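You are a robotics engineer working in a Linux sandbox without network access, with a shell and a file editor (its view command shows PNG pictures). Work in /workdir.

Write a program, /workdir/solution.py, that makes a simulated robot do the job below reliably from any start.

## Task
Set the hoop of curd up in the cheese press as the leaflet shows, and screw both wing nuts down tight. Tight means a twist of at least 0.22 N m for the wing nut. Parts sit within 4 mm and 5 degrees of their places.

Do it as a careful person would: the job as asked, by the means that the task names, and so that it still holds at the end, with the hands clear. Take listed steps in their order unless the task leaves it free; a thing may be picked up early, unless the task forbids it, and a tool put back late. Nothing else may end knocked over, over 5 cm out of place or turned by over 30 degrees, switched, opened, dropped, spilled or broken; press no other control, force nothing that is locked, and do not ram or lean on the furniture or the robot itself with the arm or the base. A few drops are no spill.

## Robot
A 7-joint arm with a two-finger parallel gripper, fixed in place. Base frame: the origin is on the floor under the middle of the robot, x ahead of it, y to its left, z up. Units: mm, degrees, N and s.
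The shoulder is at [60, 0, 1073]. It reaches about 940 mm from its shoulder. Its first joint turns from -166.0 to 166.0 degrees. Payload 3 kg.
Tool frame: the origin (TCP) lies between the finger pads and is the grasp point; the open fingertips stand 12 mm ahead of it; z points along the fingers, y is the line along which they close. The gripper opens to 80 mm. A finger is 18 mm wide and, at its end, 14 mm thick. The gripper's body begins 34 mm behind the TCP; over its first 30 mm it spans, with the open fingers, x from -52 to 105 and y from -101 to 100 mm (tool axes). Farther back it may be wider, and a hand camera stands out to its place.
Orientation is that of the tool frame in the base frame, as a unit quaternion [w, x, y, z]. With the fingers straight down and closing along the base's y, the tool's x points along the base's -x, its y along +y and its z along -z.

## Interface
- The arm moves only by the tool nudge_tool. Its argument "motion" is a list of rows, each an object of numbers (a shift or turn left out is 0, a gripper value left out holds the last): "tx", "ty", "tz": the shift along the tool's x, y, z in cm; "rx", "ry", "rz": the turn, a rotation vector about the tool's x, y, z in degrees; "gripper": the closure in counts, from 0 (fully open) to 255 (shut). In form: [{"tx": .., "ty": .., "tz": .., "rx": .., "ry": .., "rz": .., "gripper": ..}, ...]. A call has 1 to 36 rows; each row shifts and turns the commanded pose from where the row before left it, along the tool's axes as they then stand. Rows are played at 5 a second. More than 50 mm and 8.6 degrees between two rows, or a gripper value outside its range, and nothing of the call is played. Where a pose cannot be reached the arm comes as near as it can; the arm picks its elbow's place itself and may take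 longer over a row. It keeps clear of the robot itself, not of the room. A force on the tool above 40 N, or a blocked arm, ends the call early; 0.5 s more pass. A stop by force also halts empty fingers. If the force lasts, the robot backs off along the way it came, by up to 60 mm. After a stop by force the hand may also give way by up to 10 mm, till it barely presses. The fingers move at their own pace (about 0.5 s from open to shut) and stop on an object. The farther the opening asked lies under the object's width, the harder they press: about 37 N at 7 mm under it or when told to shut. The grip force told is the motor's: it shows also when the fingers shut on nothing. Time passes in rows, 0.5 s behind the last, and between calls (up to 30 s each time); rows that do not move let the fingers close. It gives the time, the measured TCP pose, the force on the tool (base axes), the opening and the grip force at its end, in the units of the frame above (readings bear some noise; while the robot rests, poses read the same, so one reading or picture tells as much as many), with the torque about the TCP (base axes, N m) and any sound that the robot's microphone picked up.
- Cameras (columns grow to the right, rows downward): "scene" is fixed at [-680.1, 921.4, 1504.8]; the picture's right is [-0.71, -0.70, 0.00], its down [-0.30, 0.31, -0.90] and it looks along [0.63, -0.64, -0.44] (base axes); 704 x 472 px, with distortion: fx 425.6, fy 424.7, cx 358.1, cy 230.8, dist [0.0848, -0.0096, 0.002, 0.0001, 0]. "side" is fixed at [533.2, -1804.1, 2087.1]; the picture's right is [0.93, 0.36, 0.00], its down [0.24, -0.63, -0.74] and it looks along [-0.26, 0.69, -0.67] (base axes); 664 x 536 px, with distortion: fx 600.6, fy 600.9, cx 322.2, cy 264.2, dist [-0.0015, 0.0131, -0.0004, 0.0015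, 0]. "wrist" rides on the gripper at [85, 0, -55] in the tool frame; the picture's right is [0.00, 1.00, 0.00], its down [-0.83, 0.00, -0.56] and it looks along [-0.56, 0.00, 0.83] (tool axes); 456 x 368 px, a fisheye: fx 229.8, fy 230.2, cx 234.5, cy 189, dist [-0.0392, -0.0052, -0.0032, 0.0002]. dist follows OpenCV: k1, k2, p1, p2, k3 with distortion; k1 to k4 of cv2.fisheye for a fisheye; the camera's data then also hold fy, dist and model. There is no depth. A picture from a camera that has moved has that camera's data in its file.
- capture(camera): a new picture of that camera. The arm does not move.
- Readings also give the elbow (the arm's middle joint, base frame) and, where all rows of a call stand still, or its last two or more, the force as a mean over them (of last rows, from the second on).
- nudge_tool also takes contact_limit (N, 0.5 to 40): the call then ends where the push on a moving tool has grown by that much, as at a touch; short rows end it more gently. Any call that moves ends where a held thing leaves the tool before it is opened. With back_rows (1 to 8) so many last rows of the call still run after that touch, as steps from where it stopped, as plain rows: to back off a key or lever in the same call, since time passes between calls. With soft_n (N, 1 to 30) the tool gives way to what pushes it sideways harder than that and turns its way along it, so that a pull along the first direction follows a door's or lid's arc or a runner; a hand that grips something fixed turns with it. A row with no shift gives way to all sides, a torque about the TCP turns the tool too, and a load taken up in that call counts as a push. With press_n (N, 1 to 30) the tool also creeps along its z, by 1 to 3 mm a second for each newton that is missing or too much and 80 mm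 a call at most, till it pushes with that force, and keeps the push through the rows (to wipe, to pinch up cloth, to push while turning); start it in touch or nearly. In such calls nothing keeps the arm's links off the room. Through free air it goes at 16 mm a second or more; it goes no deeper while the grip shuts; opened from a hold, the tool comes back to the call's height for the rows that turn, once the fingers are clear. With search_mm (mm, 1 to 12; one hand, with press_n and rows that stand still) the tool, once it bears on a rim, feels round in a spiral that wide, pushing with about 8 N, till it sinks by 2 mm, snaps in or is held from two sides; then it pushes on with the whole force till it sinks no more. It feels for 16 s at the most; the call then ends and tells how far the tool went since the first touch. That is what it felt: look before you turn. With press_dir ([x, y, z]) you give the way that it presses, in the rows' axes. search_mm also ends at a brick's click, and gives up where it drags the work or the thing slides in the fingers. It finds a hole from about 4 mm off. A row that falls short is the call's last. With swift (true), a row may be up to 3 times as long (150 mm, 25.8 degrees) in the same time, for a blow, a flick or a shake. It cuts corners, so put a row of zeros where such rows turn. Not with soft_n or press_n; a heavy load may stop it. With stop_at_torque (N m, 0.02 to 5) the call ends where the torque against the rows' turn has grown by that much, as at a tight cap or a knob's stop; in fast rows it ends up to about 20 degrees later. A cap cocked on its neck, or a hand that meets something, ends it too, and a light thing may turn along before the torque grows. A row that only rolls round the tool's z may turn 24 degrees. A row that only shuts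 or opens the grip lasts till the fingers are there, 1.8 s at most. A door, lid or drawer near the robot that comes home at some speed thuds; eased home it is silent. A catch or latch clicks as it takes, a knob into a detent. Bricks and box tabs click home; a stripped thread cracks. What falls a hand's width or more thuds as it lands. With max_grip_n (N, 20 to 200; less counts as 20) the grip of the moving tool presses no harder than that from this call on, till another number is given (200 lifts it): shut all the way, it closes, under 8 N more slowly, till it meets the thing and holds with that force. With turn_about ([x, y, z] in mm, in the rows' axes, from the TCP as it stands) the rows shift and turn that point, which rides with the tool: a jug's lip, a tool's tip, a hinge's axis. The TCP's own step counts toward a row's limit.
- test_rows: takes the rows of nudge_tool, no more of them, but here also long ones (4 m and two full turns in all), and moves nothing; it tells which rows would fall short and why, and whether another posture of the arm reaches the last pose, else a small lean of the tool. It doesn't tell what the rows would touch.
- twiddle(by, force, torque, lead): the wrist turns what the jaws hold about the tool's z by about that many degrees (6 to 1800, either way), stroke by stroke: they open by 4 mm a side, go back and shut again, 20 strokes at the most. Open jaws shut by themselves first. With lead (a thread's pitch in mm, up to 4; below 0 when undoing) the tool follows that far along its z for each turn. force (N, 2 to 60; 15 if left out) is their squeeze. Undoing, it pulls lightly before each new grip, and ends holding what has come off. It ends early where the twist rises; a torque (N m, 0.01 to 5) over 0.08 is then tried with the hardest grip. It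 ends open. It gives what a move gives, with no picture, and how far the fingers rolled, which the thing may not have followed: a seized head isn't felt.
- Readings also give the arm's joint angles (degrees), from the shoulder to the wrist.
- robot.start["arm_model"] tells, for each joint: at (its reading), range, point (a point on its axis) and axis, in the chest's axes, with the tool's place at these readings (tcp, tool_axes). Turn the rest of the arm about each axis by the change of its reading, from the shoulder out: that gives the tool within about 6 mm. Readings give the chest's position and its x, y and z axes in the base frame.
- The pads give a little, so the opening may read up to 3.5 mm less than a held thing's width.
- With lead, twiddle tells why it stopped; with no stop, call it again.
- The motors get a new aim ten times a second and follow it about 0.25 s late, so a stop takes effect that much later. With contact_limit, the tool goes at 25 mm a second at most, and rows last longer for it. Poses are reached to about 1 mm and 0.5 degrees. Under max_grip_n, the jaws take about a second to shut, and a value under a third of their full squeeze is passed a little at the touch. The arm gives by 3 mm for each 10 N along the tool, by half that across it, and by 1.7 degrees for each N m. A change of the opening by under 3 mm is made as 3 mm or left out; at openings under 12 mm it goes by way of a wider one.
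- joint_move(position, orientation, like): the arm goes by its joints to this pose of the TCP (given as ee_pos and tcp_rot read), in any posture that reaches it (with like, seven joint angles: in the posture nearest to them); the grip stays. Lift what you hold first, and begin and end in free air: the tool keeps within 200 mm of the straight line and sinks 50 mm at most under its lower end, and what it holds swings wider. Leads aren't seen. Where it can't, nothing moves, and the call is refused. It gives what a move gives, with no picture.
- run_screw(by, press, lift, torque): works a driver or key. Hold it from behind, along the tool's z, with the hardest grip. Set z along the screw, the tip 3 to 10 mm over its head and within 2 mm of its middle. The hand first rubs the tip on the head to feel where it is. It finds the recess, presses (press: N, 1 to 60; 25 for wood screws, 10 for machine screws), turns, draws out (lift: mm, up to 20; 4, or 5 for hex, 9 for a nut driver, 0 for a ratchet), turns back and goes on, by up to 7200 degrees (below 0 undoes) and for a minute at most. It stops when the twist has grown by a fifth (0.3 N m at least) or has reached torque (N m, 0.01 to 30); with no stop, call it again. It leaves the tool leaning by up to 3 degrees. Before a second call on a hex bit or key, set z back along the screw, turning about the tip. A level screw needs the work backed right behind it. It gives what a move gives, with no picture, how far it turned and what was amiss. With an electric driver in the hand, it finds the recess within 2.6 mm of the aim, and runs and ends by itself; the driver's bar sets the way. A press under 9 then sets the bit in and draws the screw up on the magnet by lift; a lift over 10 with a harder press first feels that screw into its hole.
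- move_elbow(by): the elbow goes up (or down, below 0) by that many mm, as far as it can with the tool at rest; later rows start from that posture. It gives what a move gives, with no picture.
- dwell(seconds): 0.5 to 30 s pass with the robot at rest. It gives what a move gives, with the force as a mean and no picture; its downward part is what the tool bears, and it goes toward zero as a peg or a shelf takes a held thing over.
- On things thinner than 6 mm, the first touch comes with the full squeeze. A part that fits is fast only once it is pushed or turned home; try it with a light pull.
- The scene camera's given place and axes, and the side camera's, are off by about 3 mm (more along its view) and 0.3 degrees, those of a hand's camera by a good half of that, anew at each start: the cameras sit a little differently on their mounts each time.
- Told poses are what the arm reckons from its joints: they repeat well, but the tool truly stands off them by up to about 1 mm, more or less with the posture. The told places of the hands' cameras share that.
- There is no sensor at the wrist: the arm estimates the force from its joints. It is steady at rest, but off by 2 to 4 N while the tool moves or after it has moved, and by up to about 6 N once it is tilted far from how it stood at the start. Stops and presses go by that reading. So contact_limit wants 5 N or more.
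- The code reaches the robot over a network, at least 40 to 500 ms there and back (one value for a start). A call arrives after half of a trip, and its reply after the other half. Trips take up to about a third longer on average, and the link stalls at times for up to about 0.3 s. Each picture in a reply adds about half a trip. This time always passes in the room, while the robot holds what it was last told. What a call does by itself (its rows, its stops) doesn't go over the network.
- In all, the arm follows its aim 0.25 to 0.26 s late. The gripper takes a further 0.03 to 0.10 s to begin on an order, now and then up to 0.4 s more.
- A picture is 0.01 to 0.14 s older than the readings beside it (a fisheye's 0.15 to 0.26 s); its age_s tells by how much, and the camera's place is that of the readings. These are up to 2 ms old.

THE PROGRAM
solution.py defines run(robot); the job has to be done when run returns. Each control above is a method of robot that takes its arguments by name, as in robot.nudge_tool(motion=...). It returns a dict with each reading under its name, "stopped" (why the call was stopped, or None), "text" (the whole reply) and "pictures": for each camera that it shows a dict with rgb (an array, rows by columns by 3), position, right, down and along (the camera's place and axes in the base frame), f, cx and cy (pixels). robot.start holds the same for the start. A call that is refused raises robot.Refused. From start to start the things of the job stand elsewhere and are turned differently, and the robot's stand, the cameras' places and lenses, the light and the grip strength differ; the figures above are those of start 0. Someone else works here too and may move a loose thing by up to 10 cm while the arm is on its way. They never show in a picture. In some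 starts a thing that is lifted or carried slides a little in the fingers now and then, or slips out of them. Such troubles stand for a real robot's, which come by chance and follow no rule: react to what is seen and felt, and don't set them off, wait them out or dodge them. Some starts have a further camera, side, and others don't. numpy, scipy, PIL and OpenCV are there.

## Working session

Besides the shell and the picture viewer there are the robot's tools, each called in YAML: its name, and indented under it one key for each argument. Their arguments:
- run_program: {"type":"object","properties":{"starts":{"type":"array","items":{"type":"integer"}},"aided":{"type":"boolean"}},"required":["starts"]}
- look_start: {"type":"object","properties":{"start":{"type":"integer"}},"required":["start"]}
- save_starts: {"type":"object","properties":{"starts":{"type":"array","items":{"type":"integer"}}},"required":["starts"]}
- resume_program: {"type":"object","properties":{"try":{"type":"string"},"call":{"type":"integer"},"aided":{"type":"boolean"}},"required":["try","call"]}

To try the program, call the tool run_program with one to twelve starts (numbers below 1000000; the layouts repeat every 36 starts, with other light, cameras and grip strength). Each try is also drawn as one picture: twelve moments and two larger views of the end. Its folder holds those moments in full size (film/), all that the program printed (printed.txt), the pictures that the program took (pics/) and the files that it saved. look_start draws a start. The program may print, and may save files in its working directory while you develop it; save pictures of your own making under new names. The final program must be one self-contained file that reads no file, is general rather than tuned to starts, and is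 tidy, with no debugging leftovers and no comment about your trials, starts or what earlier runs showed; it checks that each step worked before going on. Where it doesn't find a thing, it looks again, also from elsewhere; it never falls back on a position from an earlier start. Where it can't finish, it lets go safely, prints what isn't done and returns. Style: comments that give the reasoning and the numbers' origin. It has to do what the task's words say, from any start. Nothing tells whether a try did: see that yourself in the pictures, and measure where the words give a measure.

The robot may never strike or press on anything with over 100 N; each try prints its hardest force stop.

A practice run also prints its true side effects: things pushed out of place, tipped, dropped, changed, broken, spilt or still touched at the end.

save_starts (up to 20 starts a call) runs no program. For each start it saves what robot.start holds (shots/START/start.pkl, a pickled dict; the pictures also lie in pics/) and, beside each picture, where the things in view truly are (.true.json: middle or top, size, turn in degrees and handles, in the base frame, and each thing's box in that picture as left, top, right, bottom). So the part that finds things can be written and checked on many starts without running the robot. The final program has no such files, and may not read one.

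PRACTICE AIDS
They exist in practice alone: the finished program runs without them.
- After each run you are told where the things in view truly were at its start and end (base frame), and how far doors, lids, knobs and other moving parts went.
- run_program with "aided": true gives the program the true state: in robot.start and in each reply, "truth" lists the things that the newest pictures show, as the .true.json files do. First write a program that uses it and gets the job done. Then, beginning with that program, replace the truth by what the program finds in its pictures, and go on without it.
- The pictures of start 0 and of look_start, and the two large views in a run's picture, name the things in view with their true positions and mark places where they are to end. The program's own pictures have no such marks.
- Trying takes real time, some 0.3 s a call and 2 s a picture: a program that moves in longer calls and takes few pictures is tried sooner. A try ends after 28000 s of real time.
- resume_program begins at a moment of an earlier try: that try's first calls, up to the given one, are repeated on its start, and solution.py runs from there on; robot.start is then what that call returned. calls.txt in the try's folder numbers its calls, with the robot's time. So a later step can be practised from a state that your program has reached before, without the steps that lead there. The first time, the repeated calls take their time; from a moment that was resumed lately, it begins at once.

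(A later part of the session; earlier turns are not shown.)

```bash
cd /workdir; cat src/30_arm.py src/40_room.py
```

```text
# ---------------------------------------------------------------- the arm

OPEN = 80.0


class Trouble(Exception):
    """A step didn't go as meant; the caller looks again and decides."""


class Chain:
    """The arm's kinematics, to foresee its reach and where its links will be.

    The links' lengths are those of arm_model, written for the arm stretched straight up."""

    UPPER, FORE, HAND = np.array([82.5, 0, 316]), np.array([-82.5, 0, 384]), np.array([-88, 0, 207])

    def __init__(self, start):
        model = start["arm_model"]
        self.shoulder = np.add(start["chest position"], model["point"][0])
        self.range = np.array(model["range"]) + [4, -4]
        # The elbow is straight at 27 degrees, and an arm that has passed that point doesn't come back.
        self.range[3, 0] = 36

    def forward(self, q):
        """The tool's pose, and a point on each joint's axis and that axis."""
        R, p, points, axes = np.eye(3), self.shoulder, np.empty((7, 3)), np.empty((7, 3))
        for i, link in enumerate((None, None, self.UPPER, self.FORE, None, self.HAND, None)):
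            points[i], axes[i] = p, R[:, 2 - i % 2]
            R = R @ spin(2 - i % 2, q[i])
            p = p if link is None else p + R @ link
        return Pose(p, R), points, axes

    def allowed(self, q, spare=0):
        return np.all((q > self.range[:, 0] + spare) & (q < self.range[:, 1] - spare), axis=-1)

    def postures(self, tool):
        """Elbow-up joint angles for a pose, in closed form for every 6 degrees of the last joint."""
        q7 = np.arange(self.range[6, 0] + 3, self.range[6, 1], 6.0)
        V = tool.R @ spin(2, -q7)
        e = np.einsum("nij,ni->nj", V, self.shoulder - tool.p + V @ self.HAND)    # wrist to shoulder
        a, b = norm(self.UPPER), norm(self.FORE)
        with np.errstate(invalid="ignore"):
            q4 = angle(self.UPPER, self.FORE) + np.degrees(np.arccos(((e ** 2).sum(1) - a * a - b * b) / (2 * a * b)))
            d = -self.FORE - spin(1, -q4) @ self.UPPER      # the same line in the forearm's axes
            q6 = np.degrees(np.arctan2(e[:, 0], -e[:, 2]) - np.arccos(-d[:, 2] / np.hypot(e[:, 0], e[:, 2])))
        f = np.einsum("nij,nj->ni", spin(1, q6), e)
        q5 = (np.degrees(np.arctan2(d[:, 1], d[:, 0]) - np.arctan2(f[:, 1], f[:, 0])) + 180) % 360 - 180
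        U = V @ spin(1, -q6) @ spin(2, -q5) @ spin(1, -q4)
        side = np.sign(-U[:, 2, 0])
        q123 = np.degrees([np.arctan2(side * U[:, 1, 2], side * U[:, 0, 2]), side * np.arccos(np.clip(U[:, 2, 2], -1, 1)),
                           np.arctan2(side * U[:, 2, 1], -side * U[:, 2, 0])])
        q = np.c_[q123.T, q4, q5, q6, q7]
        return q[self.allowed(q) & (np.abs(q[:, 2]) < 85) & (np.abs(q[:, 4]) < 130)]

    def follow(self, q, goal):
        """Joints for a pose near that of q, by least joint motion as the arm itself does; None if out of range."""
        for _ in range(8):
            tool, points, axes = self.forward(q)
            gap = tool.gap_to(goal)
            if np.abs(gap).max() < 0.3:
                return q if self.allowed(q) else None
            jacobian = np.vstack([np.radians(np.cross(axes, tool.p - points).T), axes.T])
            step = jacobian.T @ np.linalg.solve(jacobian @ jacobian.T + 1e-4 * np.eye(6), gap)
            q = q + step * min(1, 20 / np.abs(step).max())
        return None

    def stretch(self, tool):
        """How near the wrist can be to the shoulder for this pose."""
        line = self.shoulder - (tool.p - self.HAND[2] * tool.axis)
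        along = line @ tool.axis
        return np.hypot(along, norm(line - along * tool.axis) + self.HAND[0])

    def reaches(self, tool):
        return self.stretch(tool) < 717     # the span of the arm with the elbow at its limit

    def balls(self, q):
        """Balls that cover the forearm and the wrist, which bulges 130 mm to one side."""
        _, points, axes = self.forward(q)
        wrist, fore, side, roll = points[4], axes[4], axes[5], axes[6]
        head = points[6] - self.HAND[2] * roll
        centres = [wrist, wrist + 40 * side, wrist + 80 * side, wrist + 85 * side - 55 * fore,
                   wrist + 80 * side - 110 * fore, wrist + 55 * side - 165 * fore, wrist - 220 * fore,
                   wrist - 290 * fore, (wrist + head) / 2, head - 30 * roll, head + 15 * roll, head + 55 * roll]
        return np.array(centres), np.array([56, 60, 55, 45, 42, 48, 62, 62, 54, 52, 50, 48])


def between(a, b, way=0, mm=45.0, degrees=8.0, ease=False):
    """Poses from a to b. The turn is split into one about the vertical and a tilt, so that what
    hangs level stays level; way adds a whole turn to go round the other side."""
    yaw = twist(b.R @ a.R.T)
    tilt = rotvec(spin(2, -yaw) @ b.R @ a.R.T)
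    yaw -= 360 * np.sign(yaw) * way
    count = max(1, int(np.ceil(max(norm(b.p - a.p) / mm, np.hypot(yaw, norm(tilt)) / degrees))))
    steps = np.ones(count)
    if ease and count > 1:
        steps = np.r_[0.5, steps[1:], 0.5]
    return [Pose(a.p + s * (b.p - a.p), spin(2, s * yaw) @ from_rotvec(s * tilt) @ a.R)
            for s in np.cumsum(steps) / steps.sum()]


class Arm:
    """Turns poses into rows and keeps the newest readings."""

    def __init__(self, robot):
        self.robot, self.chain = robot, Chain(robot.start)
        self.read(robot.start)
        self.aim = self.tool    # rows count from the commanded pose, which the arm misses by up to 1 mm

    def read(self, reply):
        w, x, y, z = reply["tcp_rot"]
        self.tool = Pose(reply["ee_pos"], Rotation.from_quat([x, y, z, w]).as_matrix())
        self.q, self.gap = np.array(reply["joint angles"]), reply["finger_gap"]
        self.force, self.torque = np.array(reply["wrist_force"]), np.array(reply["ft_torque"])
        self.stopped, self.reply = reply["stopped"], reply

    def play(self, poses, **options):
        """Go through the poses; a number among them is an opening for the jaws. True if nothing stopped the arm."""
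        for first in range(0, len(poses), 36):
            rows = []
            for pose in poses[first:first + 36]:
                if not isinstance(pose, Pose):
                    rows.append({"gripper": int(round(255 * (1 - np.clip(pose, 0, OPEN) / OPEN)))})
                    continue
                step = self.aim.inv() @ pose
                rows.append(dict(zip(("tx", "ty", "tz", "rx", "ry", "rz"), np.r_[step.p / 10, rotvec(step.R)].tolist())))
                self.aim = pose
            self.read(self.robot.nudge_tool(motion=rows, **options))
            miss = self.tool.gap_to(self.aim)
            if self.stopped or "press_n" in options or norm(miss[:3]) > 12 or norm(miss[3:]) > 6:
                self.aim = self.tool
                return not self.stopped and "press_n" in options
        return True

    def line(self, goal, mm=20.0, degrees=8.0, **options):
        return self.play(between(self.aim, goal, mm=mm, degrees=degrees, ease=True), **options)

    def travel(self, steps):
        """Carry out a plan of Room.plan."""
        for step in steps:
            if isinstance(step, list):
                done = self.play(step)
            else:
                goal = self.chain.forward(step)[0]
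                x, y, z, w = Rotation.from_matrix(goal.R).as_quat().tolist()
                try:
                    self.read(self.robot.joint_move(position=goal.p.tolist(), orientation=[w, x, y, z], like=step.tolist()))
                except self.robot.Refused as refusal:
                    raise Trouble(f"no change of posture: {refusal}") from None
                done = not self.stopped
                self.aim = goal if done else self.tool
            if not done:
                raise Trouble(f"stopped on the way: {self.stopped or 'out of reach'}")

    def settle(self, goal, mm=0.35, degrees=0.35):
        """The joints stick within about a millimetre of their aim: shift the aim till the reading fits."""
        for _ in range(5):
            miss = self.tool.gap_to(goal)
            if norm(miss[:2]) < mm and abs(miss[2]) < 2 * mm and norm(miss[3:]) < degrees:
                break
            self.line(self.aim.moved(0.8 * miss))

    def jaws(self, gap):
        self.play([gap])

    def roll(self, degrees, step, sink=0.0):
        """Poses that roll the tool about its own z from its aim, and sink it along that."""
        count = int(np.ceil(abs(degrees) / step))
        return [self.aim @ Pose(Z * sink * i / count, spin(2, degrees * i / count)) for i in range(1, count + 1)]

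    def rest(self, seconds=0.5):
        self.read(self.robot.dwell(seconds=seconds))


# ---------------------------------------------------------------- keeping clear

CAMERA = Pose((85, 0, -55), turn(Y, -34.2))


# (frame, low, high, margin) of the boxes that cover the hand, in the tool's axes. It is the same to both sides.
HAND = [(Pose(), (-23, -102, -70), (23, 102, -34), 3.0),        # body, slim toward the fingers
        (Pose(), (-33, -104, -150), (33, 104, -70), 4.0),
        (Pose(), (-52, -18, -88), (-20, 18, -45), 3.0),         # the box on its back
        (Pose(), (20, -8, -110), (90, 8, -68), 3.0),            # camera stalk
        (CAMERA, (-15, -16, -30), (15, 16, 1), 4.0)]
FINGER_STEPS = [(0, 14.5, -5, 12), (4, 21, -15, -5), (9, 26.5, -35, -15)]    # y from the pad's face, and z
AMPLE = 16.0    # more room than this isn't told apart


class Body:
    """The hand at one opening, with what it holds."""

    def __init__(self, gap, held=None):
        self.frames, self.centres, self.halves, self.margins, self.corners = self.boxes(round(gap))
        self.load = None if held is None else held.pose @ held.kind.skin[::3]
        self.low, self.high = self.corners.min((0, 1)) - AMPLE, self.corners.max((0, 1)) + AMPLE

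    @staticmethod
    @functools.cache
    def boxes(gap):
        boxes = HAND + [(Pose(), (-9.5, gap / 2 + inner, top), (9.5, gap / 2 + outer, bottom), 0.5)
                        for inner, outer, top, bottom in FINGER_STEPS]
        frames = np.float32([frame.R.T for frame, *_ in boxes])
        centres = np.float32([frame.R.T @ frame.p + np.add(low, high) / 2 for frame, low, high, _ in boxes])
        halves = np.float32([np.subtract(high, low) / 2 for _, low, high, _ in boxes])
        corners = np.array([frame @ list(itertools.product(*zip(low, high))) for frame, low, high, _ in boxes])
        return frames, centres[..., None], halves[..., None], np.array([b[3] for b in boxes]), \
            np.hstack([corners, corners * [1, -1, 1]])


def rise(chain, pose, z):
    """Corners that lead up to height z, drawing in toward the shoulder if the arm is stretched."""
    up = top = pose + Z * max(0, z - pose.p[2])
    while chain.stretch(top) > max(704, chain.stretch(pose)):
        top = top + 5 * unit(level(chain.shoulder - top.p))
    return [top] if top is up else [pose.toward(up, 0.5), top]


class Room:
    """What the arm has to keep clear of, as a cloud of points over a table and a board."""

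    def __init__(self, chain, board, things):
        self.chain, self.to_board, self.top = chain, board.pose.inv(), board.pose.p[2]
        rim = BOARD.skin[(BOARD.skin[:, 2] == 0) & (BOARD.normals[:, 2] == 0)]
        cloud = np.vstack([board.pose @ np.vstack([rim, PEG_SET.skin, LEAFLET.skin])] + [t.pose @ t.kind.skin for t in things])
        self.tree, self.cloud = cKDTree(cloud), np.ascontiguousarray(cloud.T, np.float32)

    def floor(self, points):
        """Height of the board or the table under the points."""
        q = self.to_board @ points
        return self.top - BOARD_THICK * ((np.abs(q[..., 0]) > 330) | (np.abs(q[..., 1]) > 150))

    def hand_room(self, tool, body):
        """Least distance from the hand and its load to anything, less each piece's margin."""
        corners = tool @ body.corners
        room = min(AMPLE, ((corners[..., 2] - self.floor(corners)).min(1) - body.margins).min())
        x, y, z = np.float32(tool.R.T) @ self.cloud - np.float32(tool.R.T @ tool.p)[:, None]
        near = np.flatnonzero((z < body.high[2]) & (np.abs(y) < body.high[1]) & (x > body.low[0]) & (x < body.high[0]))
        if len(near) and room > 0:
            out = np.abs(body.frames @ np.array([x[near], np.abs(y[near]), z[near]]) - body.centres) - body.halves
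            distance = np.sqrt((np.maximum(out, 0) ** 2).sum(1)) + np.minimum(out.max(1), 0)
            room = min(room, (distance.min(1) - body.margins).min())
        if body.load is not None and room > -3:
            load = tool @ body.load
            room = min(room, (load[:, 2] - self.floor(load)).min(),
                       self.tree.query(load, distance_upper_bound=AMPLE + 3)[0].min() - 3)
        return room

    def arm_room(self, q):
        """As hand_room, for the links. Their place is foreseen to about 8 mm."""
        centres, radii = self.chain.balls(q)
        return (np.minimum(self.tree.query(centres, distance_upper_bound=120)[0], centres[:, 2] - self.top) - radii).min() - 8

    def trace(self, q, poses, spare=0):
        """The joints at the end of the poses, or None if one is out of reach or a link would touch."""
        for pose in poses:
            last, q = q, self.chain.follow(q, pose)
            if q is None or not self.chain.allowed(q, spare) or np.abs(q - last).max() > 45 or self.arm_room(q) < 0:
                return None
        return q

    def routes(self, a, b):
        """Lists of corner poses from a to b, the shortest first: over the top, or round the press's front."""
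        def in_front(pose):
            return pose + self.to_board.R[1] * min(0, -130 - (self.to_board @ pose.p)[1])

        ways = [[b]]
        for z in self.top + np.array([90, 130, 180, 240, 270, 310, 360, 420]):
            up, down = rise(self.chain, a, z), rise(self.chain, b, z)[::-1] + [b]
            out, back = in_front(up[-1]), in_front(down[0])
            via = self.to_board.inv() @ (0, -200, z - self.top)
            ways += [up + middle + down for middle in ([], [out], [back], [out, back], [Pose(via, a.R), Pose(via, b.R)])]
        lengths = [sum(norm(v.p - u.p) + 10 for u, v in zip([a] + way, way)) for way in ways]
        return [ways[i] for i in np.argsort(lengths)]

    def route(self, q, a, b, body, spare=10.0):
        """Poses that lead from a to b with room to spare, and the joints there; or None."""
        at_a, at_b = (min(spare, self.hand_room(end, body) - 0.5) for end in (a, b))
        if at_b < 0:
            return None

        def free(pose):
            need = min(spare, at_a + 0.1 * max(0, norm(pose.p - a.p) - 60), at_b + 0.1 * max(0, norm(pose.p - b.p) - 60))
            if norm((pose.p - a.p)[:2]) > 1:    # what is in touch at the start may only rise
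                need = max(need, 0)
            return self.chain.reaches(pose) and self.hand_room(pose, body) >= need

        failed = 0
        for corners in self.routes(a, b):
            legs = [(u, v) for u, v in zip([a] + corners, corners) if norm(u.gap_to(v)) > 0.01]
            for way in (0, 1):
                ways = [way * (norm(u.gap_to(v)[3:]) > 20) for u, v in legs]
                if way and not any(ways):
                    continue
                poses = [p for (u, v), w in zip(legs, ways) for p in between(u, v, w, ease=True)]
                roll = q[6] + sum(rotvec(u.R.T @ v.R)[2] for u, v in zip([a] + poses, poses)) \
                    + heading(b.p - self.chain.shoulder) - heading(a.p - self.chain.shoulder)
                if not self.chain.range[6, 0] - 40 < roll < self.chain.range[6, 1] + 40:
                    continue
                fine = [p for u, v in zip([a] + poses, poses) for p in (u.toward(v, 0.33), u.toward(v, 0.67), v)]
                if all(map(free, fine[::7])) and all(map(free, fine)):
                    end = self.trace(q, poses)
                    if end is not None:
                        return poses, end
                    failed += 1
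                    if failed > 14:
                        return None
        return None

    def strain(self, q):
        """A cost for the elbow's lean and for joints near their ends."""
        ends = np.minimum(q - self.chain.range[:, 0], self.chain.range[:, 1] - q)
        return 4 * abs(self.chain.forward(q)[2][3, 2]) + 0.01 * abs(q[2]) + 0.2 * max(0, 20 - ends.min())

    def postures(self, tool):
        """(cost, joint angles) for the postures in which the links keep clear at this pose, the best first."""
        rooms = [(self.arm_room(q), q) for q in self.chain.postures(tool)]
        return sorted(((self.strain(q) + 0.3 * max(0, 15 - room), q) for room, q in rooms if room > 0), key=lambda c: c[0])

    def hub(self, pose, body):
        """An upright pose in free air before the press, with fingers and load 60 mm over the rods, turned like pose."""
        x = np.clip((self.to_board @ pose.p)[0], -120, 120)
        hang = 12 if body.load is None else max(12, body.load[:, 2].max())
        return Pose(self.to_board.inv() @ (x, -150, ROD_TOP + 60 + hang), swing(pose.axis, -Z) @ pose.R)

    def plan(self, q, start, legs, body, repose=True):
        """How to get to legs[0] such that the straight moves through the other legs work too.

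        Returns a list of steps (lists of poses, or joint angles to swing to) and the joints at the last
        leg; or None. The arm's own choice of elbow is tried first, then a change of posture at the hub."""
        def onward(q, legs):
            return self.trace(q, [p for u, v in zip(legs, legs[1:]) for p in between(u, v, mm=20)], 4)

        direct = self.route(q, start, legs[0], body)
        end = direct and onward(direct[1], legs)
        plan = None if end is None else ([direct[0]], end)
        if not repose or plan and self.strain(end) < (3 if body.load is None else 6):
            return plan
        out = self.route(q, start, self.hub(start, body), body)
        for _, q_deep in self.postures(legs[:2][-1])[:3] if out else ():
            q_first, end = onward(q_deep, legs[:2][::-1]), onward(q_deep, legs[1:])
            if q_first is not None and end is not None and not (plan and self.strain(plan[1]) < self.strain(end) + 1.5):
                back = self.route(q_first, legs[0], self.hub(legs[0], body), body)
                if back:
                    return [out[0], back[1], back[0][-2::-1] + [legs[0]]], end
        return plan

    def clear(self, legs, body):
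        """The hand's least room on the straight moves through the legs; below 0 if it touches or is out of reach."""
        room = AMPLE
        for pose in [legs[0]] + [p for u, v in zip(legs, legs[1:]) for p in between(u, v, mm=12)]:
            room = min(room, self.hand_room(pose, body)) if self.chain.reaches(pose) else -1.0
            if room < 0:
                break
        return room
```

```bash
cd /workdir; cat src/50_view.py src/55_fit.py src/58_find.py
```

```text
# ---------------------------------------------------------------- pictures

TABLE = 740.0       # height of the work table; the fit of the board corrects it
# Hue in degrees round the table's white, its spread, and the least saturation, all in log chroma.
COLOURS = {"dark wood": (-26, 12, 0.25), "light wood": (-56, 10, 0.25), "brass": (-73, 10, 0.4), "red": (0, 12, 0.35),
           "blue": (130, 25, 0.3), "mat": (151, 45, 0.08)}


def blur(image, sigma):
    return cv2.GaussianBlur(np.ascontiguousarray(image, np.float32), (0, 0), sigma)


def ramp(value, zero, one):
    return np.clip((value - zero) / (one - zero), 0, 1)


def sample(image, uv, how=cv2.INTER_LINEAR):
    """The image's values at an array of pixel places; 0 outside."""
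    flat = uv.reshape(-1, 2).astype(np.float32)
    flat = np.pad(flat, ((0, 512 - len(flat) % 512), (0, 0))).reshape(-1, 512, 2)
    return cv2.remap(image, flat, None, how).reshape((-1,) + image.shape[2:])[:uv.size // 2].reshape(uv.shape[:-1] + image.shape[2:])


class View:
    """One picture. For the hand's camera, mount is its error on its seat, and tool the hand's pose."""

    def __init__(self, picture, tool=None, gap=OPEN, mount=Pose()):
        self.lens, self.tool, self.gap, self.mount = picture, tool, gap, mount
        axes = np.array([picture["right"], picture["down"], picture["along"]]).T
        self.told = Pose(picture["position"], Rotation.from_matrix(axes).as_matrix())
        self.image = blur(picture["rgb"], 0.6)
        rows, columns = np.indices(self.image.shape[:2])
        self.usable = (np.minimum(np.minimum(rows, rows[::-1]), np.minimum(columns, columns[:, ::-1])) > 3)
        if tool is not None:    # the fisheye's circle, and the hand's body along the lower border
            off = columns - picture["cx"]
            self.usable &= (np.hypot(off, rows - picture["cy"]) < 0.97 * picture["f"]) \
                & (rows < picture["cy"] + 0.62 * picture["f"] - 0.0011 * off ** 2)
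        self.usable = self.usable.astype(np.float32)
        self.hand = [] if tool is None else self.fingers(FINGER_SHADE)
        self.classes = {}

    def fingers(self, kind):
        return [Thing(kind, self.tool @ Pose(R=turn(Z, a)) @ Pose(Y * self.gap / 2)) for a in (0, 180)]

    def bare(self):
        """The same view with nothing hidden by the fingers, to look at the fingers themselves."""
        view = copy.copy(self)
        view.hand = []
        return view

    def without(self, things):
        """The same view with the edges wiped out that the things account for."""
        known = np.zeros(self.usable.shape, np.uint8)
        for thing in things:
            points, normals = self.outline(thing, [], 1.5)
            at, along = self.project(points), normals[:, ::-1] * [1, -1] * max(1, thing.kind.reach / 70)
            cv2.polylines(known, np.round(np.stack([at - along, at + along], 1)).astype(np.int32), False, 1, 3)
        view = copy.copy(self)
        view.slopes = [s * (known == 0)[..., None] for s in self.slopes]
        view.__dict__.pop("lines", None)
        return view

    @property
    def eye(self):
        return self.told @ self.mount

    def project(self, points):
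        x, y, z = np.moveaxis(self.eye.inv() @ points, -1, 0)
        k = self.lens["dist"]
        if self.lens["model"] == "fisheye":
            r = np.hypot(x, y) + 1e-9
            t = np.minimum(np.arctan2(r, z), 1.4)
            gain = t * (1 + k[0] * t ** 2 + k[1] * t ** 4 + k[2] * t ** 6 + k[3] * t ** 8) / r
        else:   # only the coarse search uses fixed cameras, and it needs the first term alone
            z = np.maximum(z, 0.5 * np.hypot(x, y))
            gain = (1 + k[0] * (x * x + y * y) / z ** 2) / z
        return np.stack([self.lens["f"] * gain * x + self.lens["cx"], self.lens["fy"] * gain * y + self.lens["cy"]], -1)

    def frames(self, points):
        return sample(self.usable, self.project(points), cv2.INTER_NEAREST) > 0

    def chroma(self):
        """log R/G, log B/G and log G: light and exposure only add to these."""
        red, green, blue = np.moveaxis(np.log(blur(self.image, 0.8) + 6), -1, 0)
        return np.dstack([red - green, blue - green, green])

    def slopes(self):
        """The colour's change along columns and rows, scaled so that the grain gives about 1."""
        slopes = [cv2.Scharr(self.image, cv2.CV_32F, *order) for order in ((1, 0), (0, 1))]
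        grain = np.percentile(np.sqrt((slopes[0] ** 2 + slopes[1] ** 2).sum(2))[self.usable > 0], 25)
        return [s / max(grain, 0.5 * self.image.mean()) for s in slopes]

    def lines(self):
        """For 8 directions of the normal: how surely an edge of that direction runs through each pixel."""
        du, dv = self.slopes
        uu, uv, vv = (du * du).sum(2), (du * dv).sum(2), (dv * dv).sum(2)
        strength, way = np.sqrt(uu + vv), 0.5 * np.arctan2(2 * uv, uu - vv)
        grid, across = np.dstack(np.indices(uu.shape)[::-1]), np.dstack([np.cos(way), np.sin(way)])
        crest = (strength >= sample(strength, grid + across)) & (strength >= sample(strength, grid - across))
        sure = crest * ramp(strength, 1.8, 5.0)
        maps = [sure * ramp(np.abs(np.cos(way - k * np.pi / 8)), 0.8, 0.95) for k in range(8)]
        return np.array([np.minimum(blur(m, 1.2) * 3.2, 1) for m in maps])

    def likeness(self, colour, white):
        """How well each pixel's hue and saturation fit a colour class."""
        if colour not in self.classes:
            red, blue = np.moveaxis(self.chroma[..., :2] - np.float32(white), -1, 0)
            saturation = np.hypot(red, blue)
            if colour == "plain":
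                self.classes[colour] = ramp(saturation, 0.33, 0.2) * (1 - self.likeness("mat", white))
            else:
                hue, spread, least = COLOURS[colour]
                off = (np.degrees(np.arctan2(blue, red)) - hue + 180) % 360 - 180
                self.classes[colour] = ramp(np.abs(off), 1.6 * spread, 0.8 * spread) * ramp(saturation, 0.6 * least, least)
        return self.classes[colour]

    def outline(self, thing, others, pixels=3.0):
        """The thing's edges that show, every few pixels: points, and unit normals in the picture."""
        eye = self.eye.p
        step = pixels * min(norm(thing.middle - eye), 450) / self.lens["f"] * max(1, thing.kind.reach / 70)
        points, tangents, lifted = (np.vstack(column) for column in
                                    zip(*(s.edges(thing.pose.inv() @ eye, step) for s in thing.kind.solids)))
        shown = self.shows(thing.pose @ lifted, [thing] + others)
        points, tangents = thing.pose @ points[shown], tangents[shown] @ thing.pose.R.T
        along = unit(self.project(points + 0.1 * tangents) - self.project(points))
        return points, along[:, ::-1] * [1, -1]

    def shows(self, points, things):
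        shown = self.frames(points)
        for thing in things + self.hand:
            if shown.any():
                shown[shown] = ~thing.hides(self.eye.p, points[shown])
        return shown

    def mask(self, things, grow=0):
        """The pixels that the things cover, each of their pieces taken as convex."""
        mask = np.zeros(self.usable.shape, np.uint8)
        for thing in things:
            for piece in thing.kind.pieces:
                points = thing.pose @ piece
                points = points[(points - self.eye.p) @ self.eye.axis > 10]
                if len(points) > 2:
                    cv2.fillConvexPoly(mask, cv2.convexHull(np.round(self.project(points) * 8).astype(np.int32)), 1, shift=3)
        return cv2.dilate(mask, np.ones((2 * grow + 1,) * 2, np.uint8)).astype(np.float32)

    def flow(self, points, centre):
        """Pixels that each point moves per mm of shift and per degree of turn about the centre."""
        at = self.project(points)
        shift = np.stack([self.project(points + 0.05 * e) - at for e in (X, Y, Z)], -1) / 0.05
        return at, np.concatenate([shift, np.radians(np.cross((points - centre)[:, None], shift))], -1)

    def crossings(self, at, normals, span):
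        """Edges of the picture along each normal: their offsets in pixels, and how sure each is."""
        offsets = np.arange(-span - 0.5, span + 0.51, 0.5)
        du, dv = (sample(s, at[:, None] + offsets[:, None] * normals[:, None], cv2.INTER_CUBIC) for s in self.slopes)
        nu, nv = normals.T[..., None, None]
        across, along = (np.linalg.norm(v, axis=2) for v in (du * nu + dv * nv, du * nv - dv * nu))
        before, here, after = across[:, :-2], across[:, 1:-1], across[:, 2:]
        crest = (here > before) & (here >= after)
        exact = offsets[1:-1] + 0.25 * crest * (after - before) / np.maximum(2 * here - before - after, 1e-6)
        return exact, crest * ramp(here, 1.5, 6.0) * ramp(along[:, 1:-1] / (here + 1e-6), 0.8, 0.4)


def guess_board(views):
    """A coarse pose of the board, as a teal oblong of its size on white; None if too little of one shows."""
    cell = 10.0
    axis = np.arange(-1200, 1200, cell)
    grid = np.dstack([*np.meshgrid(axis, axis), np.full((len(axis),) * 2, TABLE + BOARD_THICK)])
    within = np.hypot(grid[..., 0], grid[..., 1]) < 1150
    evidence = np.zeros(within.shape, np.float32)
    for view in views:
        shown = view.frames(grid) & within
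        if view.tool is not None:
            shown &= view.project(grid)[..., 1] < view.lens["cy"] + 0.25 * view.lens["f"]    # above the fingers
        if shown.sum() < 500:
            continue
        red, blue, light = np.moveaxis(sample(view.chroma, view.project(grid)), -1, 0)
        warmth = red - blue
        pale = shown & (warmth < 0.3)
        pale &= light > np.percentile(light[pale], 80) if pale.any() else False
        if not pale.any():
            continue
        # The mat is about 0.17 cooler and 0.8 darker than the white top.
        cooler, darker = np.median(warmth[pale]) - warmth, np.median(light[pale]) - light
        mat = ramp(cooler, 0.04, 0.12) * ramp(darker, 0.2, 0.45) * ramp(darker, 2.0, 1.5)
        evidence += shown * (1.0 if view.tool is not None else 0.4) * (1.35 * mat - 0.35 - 0.65 * ramp(darker, 0.4, 0.2))
    u, v = np.mgrid[-42:43, -42:43][::-1] * cell
    best = []
    for yaw in range(0, 180, 3):
        local = np.abs(np.dstack([u, v, 0 * u]) @ turn(Z, yaw))
        outside = np.maximum(local[..., 0] - 330, local[..., 1] - 150)
        match = cv2.filter2D(evidence, -1, ((outside < -8) - 1.5 * ((outside > 4) & (outside < 45))).astype(np.float32))
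        best.append((match.max(), yaw, grid.reshape(-1, 3)[match.argmax()]))
    score, yaw, middle = max(best, key=lambda b: b[0])
    if score < 250:     # in cells: an eighth of the mat
        return None
    return Pose(middle, turn(Z, yaw + 180 * (turn(Z, yaw)[:, 1] @ middle < 0)))     # its y points away from the robot


# ---------------------------------------------------------------- fitting shapes to pictures

class Mover:
    """Things that a fit moves as one. spread says how far they may be off: mm and degrees, in the given axes."""

    def __init__(self, things, spread, axes=np.eye(3), centre=None):
        self.things, self.moved = things, np.zeros(6)
        self.centre = things[0].middle if centre is None else centre
        self.basis = np.kron(np.eye(2), axes) * spread

    def move(self, amount):
        d = self.basis @ amount
        step = Pose(self.centre + d[:3], from_rotvec(d[3:])) @ Pose(-self.centre)
        for thing in self.things:
            thing.pose = step @ thing.pose
        self.centre, self.moved = self.centre + d[:3], self.moved + amount


def fit(views, movers, others=(), spans=(4.0, 2.0, 1.5), mount=None):
    """Moves the movers till their edges lie on those of the pictures.

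    Each edge point is drawn toward the picture's edges near it, the nearer the harder, and the reach
    of that pull shrinks from span to span. mount, a Mover in the camera's axes, frees the camera too."""
    everything = [t for m in movers for t in m.things] + list(others)
    free = movers + [mount] * (mount is not None)
    for span in spans:
        rows = []
        for view in views:
            pairs = [(k, m, t, view, [o for o in everything if o is not t]) for k, m in enumerate(movers) for t in m.things]
            if mount is not None:
                pairs += [(None, None, finger, view.bare(), []) for finger in view.fingers(FINGER)]
            for k, mover, thing, seen_in, hiding in pairs:
                points, normals = seen_in.outline(thing, hiding, 3.0 if mover else 1.5)
                if mover is None:   # leave out what the rubber pad and the knuckle hide
                    local = view.tool.inv() @ points
                    near = ((local[:, 0] > 9) | (local[:, 2] < -6)) & (local[:, 2] > -21)
                    points, normals = points[near], normals[near]
                if len(points) < 5:
                    continue
                at, flow = view.flow(points, view.eye.p)
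                pull = np.einsum("ni,nij->nj", normals, flow)
                jacobian = np.zeros((len(points), len(free), 6))
                if mount is not None:
                    jacobian[:, -1] = -pull @ np.kron(np.eye(2), view.eye.R) @ mount.basis
                if mover is not None:
                    pull[:, 3:] = np.radians(np.cross(points - mover.centre, pull[:, :3]))
                    jacobian[:, k] = pull @ mover.basis
                # Neighbours share their errors, so an outline counts as about 40 points at the most.
                rows.append((jacobian.reshape(len(points), -1), *view.crossings(at, normals, 1.5 * span),
                             np.full(len(points), min(1.0, 40 / len(points)))))
        if not rows:
            return
        jacobian, offsets, sure, share = (np.concatenate(column) for column in zip(*rows))
        moved = np.concatenate([m.moved for m in free])
        amount = np.zeros(len(moved))
        for blur_px in np.geomspace(span * 0.7, max(span * 0.3, 0.5), 8):
            claim = sure * np.exp(-0.5 * ((offsets - (jacobian @ amount)[:, None]) / blur_px) ** 2)
            total = claim.sum(1) + 1e-9
            weight = share * total / (total + 0.25) / blur_px ** 2
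            amount = np.linalg.solve(jacobian.T @ (jacobian * weight[:, None]) + np.eye(len(moved)),
                                     jacobian.T @ (weight * (claim * offsets).sum(1) / total) - moved)
        for mover, part in zip(free, amount.reshape(-1, 6)):
            mover.move(part)
        for view in views if mount is not None else ():
            view.mount = mount.things[0].pose


def slide(views, mover, steps, others):
    """Of many small moves (rows of mm and degrees in the base's axes), the one that meets most edges, and its score."""
    votes, count = np.zeros(len(steps)), 0
    for view, thing in itertools.product(views, mover.things):
        points, normals = view.outline(thing, [o for o in mover.things + others if o is not thing])
        if len(points):
            at, flow = view.flow(points, mover.centre)
            way = np.round(np.arctan2(normals[:, 1], normals[:, 0]) * 8 / np.pi).astype(int) % 8
            u, v = np.moveaxis(at[..., None] + flow @ steps.T + 0.5, 1, 0).astype(int)
            _, height, width = view.lines.shape
            votes += view.lines[way[:, None], np.clip(v, 0, height - 1), np.clip(u, 0, width - 1)].sum(0)
            count += len(points)
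    return steps[votes.argmax()], votes.max() / (count + 10)


def agreement(views, thing, others):
    """The share of the thing's edge points that have an edge of the picture within a pixel, and their number."""
    hits = [np.zeros(0)]
    for view in views:
        points, normals = view.outline(thing, others, 2.0)
        if len(points):
            offsets, sure = view.crossings(view.project(points), normals, 2.0)
            hits.append((np.sqrt(sure) * np.exp(-0.5 * (offsets / 0.8) ** 2)).max(1))
    hits = np.concatenate(hits)
    return hits.sum() / (len(hits) + 5), len(hits)


# ---------------------------------------------------------------- finding the parts

SURE, LIKELY = 0.5, 0.2     # scores of Finder.judge: true parts get 0.4 to 0.85, clutter seldom over 0.3


def grid(*spans):
    """Rows of all combinations of the values in the spans."""
    return np.array(np.meshgrid(*spans, indexing="ij"), float).reshape(len(spans), -1).T


def steps(reach, step):
    return np.arange(-int(reach / step), int(reach / step) + 1) * step


def nearest(thing, pose):
    """Of the poses in which a part looks as it does, the one nearest to the given pose."""
    alike = []
    for end in [Pose()] + [Pose(Z * thing.kind.height, spin(0, 180))] * (thing.kind in (SPRING, COLLAR, BAR)):
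        about_axis = twist((thing.pose @ end).R.T @ pose.R)
        alike.append(thing.pose @ end @ Pose(R=spin(2, 180 * round(about_axis / 180) if thing.kind in (BAR, NUT) else about_axis)))
    return min(alike, key=lambda p: norm(p.gap_to(pose)[3:]))


class Finder:
    """Finds loose parts on and round the board."""

    CELL = 2.5      # mm per cell of the map that colours are gathered in

    def __init__(self, board, views):
        self.board = board
        mat = board.pose @ grid(steps(300, 10), steps(120, 10), [0])
        seen = np.vstack([sample(v.chroma, v.project(mat[v.shows(mat, [])])) for v in views])
        warmth = seen[:, 0] - seen[:, 1]
        low, high = np.percentile(warmth, [10, 55])     # wood is warmer than the mat, the cup cooler
        self.white = np.median(seen[(warmth > low) & (warmth < high), :2], 0) + [0.11, -0.06]

    def ground(self, points):
        """Height of the board or the table under the points."""
        q = self.board.pose.inv() @ points
        return self.board.pose.p[2] - BOARD_THICK * ((np.abs(q[..., 0]) > 330) | (np.abs(q[..., 1]) > 150))

    def lay(self, kind, R, place):
        """The part, turned by R, at rest with its middle over the place; it leans if the board's edge is under it."""
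        def heights(R):
            points = place + (kind.skin - kind.middle) @ R.T
            ground = self.ground(points)
            return points[:, 2] - ground, ground > self.board.pose.p[2] - 1

        local = self.board.pose.inv() @ place
        outward = self.board.pose.R @ (np.sign(local) * [abs(local[0]) > 330, abs(local[1]) > 150, 0])
        room, over_board = heights(R)
        if outward.any() and over_board.any() and not (kind is SPRING and R[2, 2] > 0.9):
            for _ in range(20):
                if not over_board.any() or over_board.all() or room[over_board].min() >= room[~over_board].min() - 0.3:
                    break
                R = turn(np.cross(Z, outward), 1.5) @ R
                room, over_board = heights(R)
        on_peg = kind is COLLAR and min(norm(local[:2] - peg) for peg in PEGS[:2]) < 9
        return Thing(kind, Pose(place - R @ kind.middle + Z * (12.0 * on_peg - room.min()), R))

    def on_table(self, points):
        """The top ends 50 mm before the board and 70 mm beside it; the leaflet closes off the back."""
        x, y, _ = np.moveaxis(self.board.pose.inv() @ points, -1, 0)
        return (np.abs(x) < 396) & (y > -196) & (y < np.where((x > -280) & (x < 195), 175, 290))

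    def spots(self, kind, views, others):
        """Places where the kind's colour gathers, the likeliest first, and how far off they may be."""
        cell = 60.0 if kind in (PAN, HOOP) else self.CELL      # white on white: try everywhere
        xs, ys = steps(420, cell), steps(260, cell) + 40
        cells = (self.board.pose @ grid(xs, ys, [0])).reshape(len(xs), len(ys), 3)
        cells[..., 2] = self.ground(cells) + min(kind.height / 2, 45 if kind is HOOP else 20)
        if cell != self.CELL:
            return cells[self.on_table(cells)], 0.6 * cell
        votes, counts = np.zeros((2,) + cells.shape[:2], np.float32)
        for view in views:
            at = view.project(cells)
            like = sample(view.likeness(kind.colour, self.white), at)
            if kind is NUT:     # on the white top it shows only by its shading
                light = np.clip(sample(view.chroma, at)[..., 2] * 45, 0, 255).astype(np.uint8)
                like = like * ramp(cv2.absdiff(light, cv2.medianBlur(light, 17)) / 45, 0.04, 0.2)
            if kind is FOLLOWER:    # the board's narrow rim is of the same wood
                like = cv2.morphologyEx(like, cv2.MORPH_OPEN, np.ones((9, 9)))
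            weight = sample(view.usable * (1 - view.mask(others + view.hand + [Thing(PEG_SET, self.board.pose)] * (kind is NUT), 2)), at) \
                * (300 / np.linalg.norm(cells - view.eye.p, axis=2)) ** 4
            votes, counts = votes + like * weight, counts + weight
        votes, size = self.on_table(cells) * votes / (counts + 0.05), (14 if kind is NUT else kind.radius) / cell
        score = blur(votes, 0.5 * size) - 0.7 * blur(votes, 1.3 * size)
        peaks = (score == cv2.dilate(score, np.ones((int(size) * 2 + 1,) * 2))) & (score > max(0.015, 0.1 * score.max()))
        return cells[peaks][np.argsort(-score[peaks])], 6 + 0.35 * kind.radius

    def judge(self, views, thing, others):
        """From 0 to 1: how well edges and colour bear the thing out."""
        kind, (edges, count) = thing.kind, agreement(views, thing, others)
        some = slice(None, None, len(kind.skin) // 250 + 1)
        normals = kind.normals[some] @ thing.pose.R.T
        points = thing.pose @ kind.skin[some] + 0.6 * normals
        inside = shown = whole = spill = 1e-6
        for view in views:
            like, mask = view.likeness(kind.colour, self.white), view.mask([thing])
            pixels = np.maximum((unit(view.eye.p - points) * normals).sum(1), 0) * view.bare().shows(points, [thing])
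            pixels *= (mask * view.usable).sum() / (pixels.sum() + 1e-6)    # of the picture, for each point
            whole += pixels.sum()
            pixels *= view.shows(points, others)
            inside, shown = inside + pixels @ sample(like, view.project(points)), shown + pixels.sum()
            if kind.colour != "plain":      # the colour has to end where the part does
                round_it = view.mask([thing], int(1 + 1200 / norm(thing.middle - view.eye.p))) - mask
                spill += (like * round_it * view.usable * (1 - view.mask(others + view.hand, 1))).sum()
        colour = ramp(inside / (shown + spill), 0.1, 0.5 if kind.colour == "plain" else 0.9)
        return edges * (0.4 + 0.6 * colour) * ramp(count, 5, 25) * ramp(shown / whole, 0.1, 0.5 if kind is NUT else 0.2)

    def refine(self, views, thing, others, spans=(3.0, 1.5)):
        """Fit a resting part. It is held level unless it may lean on the board's edge, where a slim one would topple."""
        ground = self.ground(thing.pose @ (thing.kind.skin * [1.05, 1.05, 1]))
        height, tilt = 0.4, 3.0 if thing.kind is NUT and thing.tilt > 45 else 0.1
        if np.ptp(ground) > 1 and (thing.tilt > 1 or thing.kind.radius > 30):
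            height, tilt = 3.0, 5.0
        fit(views, [Mover([thing], (5, 5, height, tilt, tilt, 8))], others, spans)

    def guesses(self, kind, place, views, others, reach):
        """(score, turn, place, views) for the ways to lie that meet most edges within reach of a place."""
        views = sorted((v for v in views if v.shows(place[None], others)[0] or len(views) == 1 and v.frames(place)),
                       key=lambda v: norm(place - v.eye.p))[:2]
        step = max(1.5, reach / 13)
        moves = grid(steps(reach, step), steps(reach, step), [0], [0], [0], steps(6, 3) if kind.radius > 60 else [0])
        guesses = []
        for tilt, period, roll in kind.rests if views else ():
            found = []
            for yaw in range(0, period or 1, 15):
                R = turn(Z, yaw) @ turn(X, tilt) @ turn(Z, roll)
                thing = self.lay(kind, R, place)
                things = [thing]
                if kind.radius > 30 and not period and np.ptp(self.ground(place + grid(*[[-70, 70]] * 2, [0]))) > 1:
                    # Near the board's edge it may as well stand level on the board or on the table.
                    things += [Thing(kind, Pose(level(place) + Z * (self.board.pose.p[2] - drop))) for drop in (0, BOARD_THICK)]
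                for thing in things:
                    move, score = slide(views, Mover([thing], 1), moves, others)
                    found.append((score, turn(Z, move[5]) @ R, place + move[:3], views))
            guesses += sorted(found, key=lambda f: -f[0])[:3]
        return guesses

    def confirm(self, kind, guesses, others):
        """The guesses' best pose after fitting, and its score."""
        fitted = [(0.0, 0.0, None)]
        for score, R, place, views in guesses:
            if score > 0.7 * max(g[0] for g in guesses):
                move, _ = slide(views, Mover([self.lay(kind, R, place)], 1), grid(*[steps(9, 1.5)] * 2, *[[0]] * 4), others)
                thing = self.lay(kind, R, place + move[:3])
                self.refine(views, thing, others)
                if self.on_table(thing.middle) and not any(thing.overlaps(o) for o in others):
                    # Of two poses that fit alike the one that explains more wins: so the block's socket counts.
                    score = self.judge(views, thing, others)
                    fitted.append(((score - LIKELY) * np.sqrt(agreement(views, thing, others)[1]), score, thing))
        return max(fitted, key=lambda f: f[0])[1:]

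    def search(self, kind, count, views, others, around=None):
        """Up to count (score, part) of a kind that aren't among the others; with around, within 150 mm of there."""
        spots, reach = self.spots(kind, views, others)
        if around is not None:
            spots = [around] + [p for p in spots if norm(level(p - around)) < 150]
        if kind is NUT:     # its faint edges would lose against those of its neighbours
            views = [v.without(others + [self.board]) for v in views]
        guesses = (self.guesses(kind, p, views, others, reach + 4 * (kind is NUT)) for p in spots)
        if kind in (PAN, HOOP):
            guesses = sorted(guesses, key=lambda gs: -max([g[0] for g in gs], default=0))
        found = []
        for group in itertools.islice(guesses, count + 4):
            found = sorted(found + [self.confirm(kind, group, others)], key=lambda f: -f[0])
            found = [f for i, f in enumerate(found) if f[0] > LIKELY and all(norm(f[1].middle - g[1].middle) > 15 for g in found[:i])]
            if sum(score > SURE for score, _ in found) >= count:
                break
        return found[:count]
```

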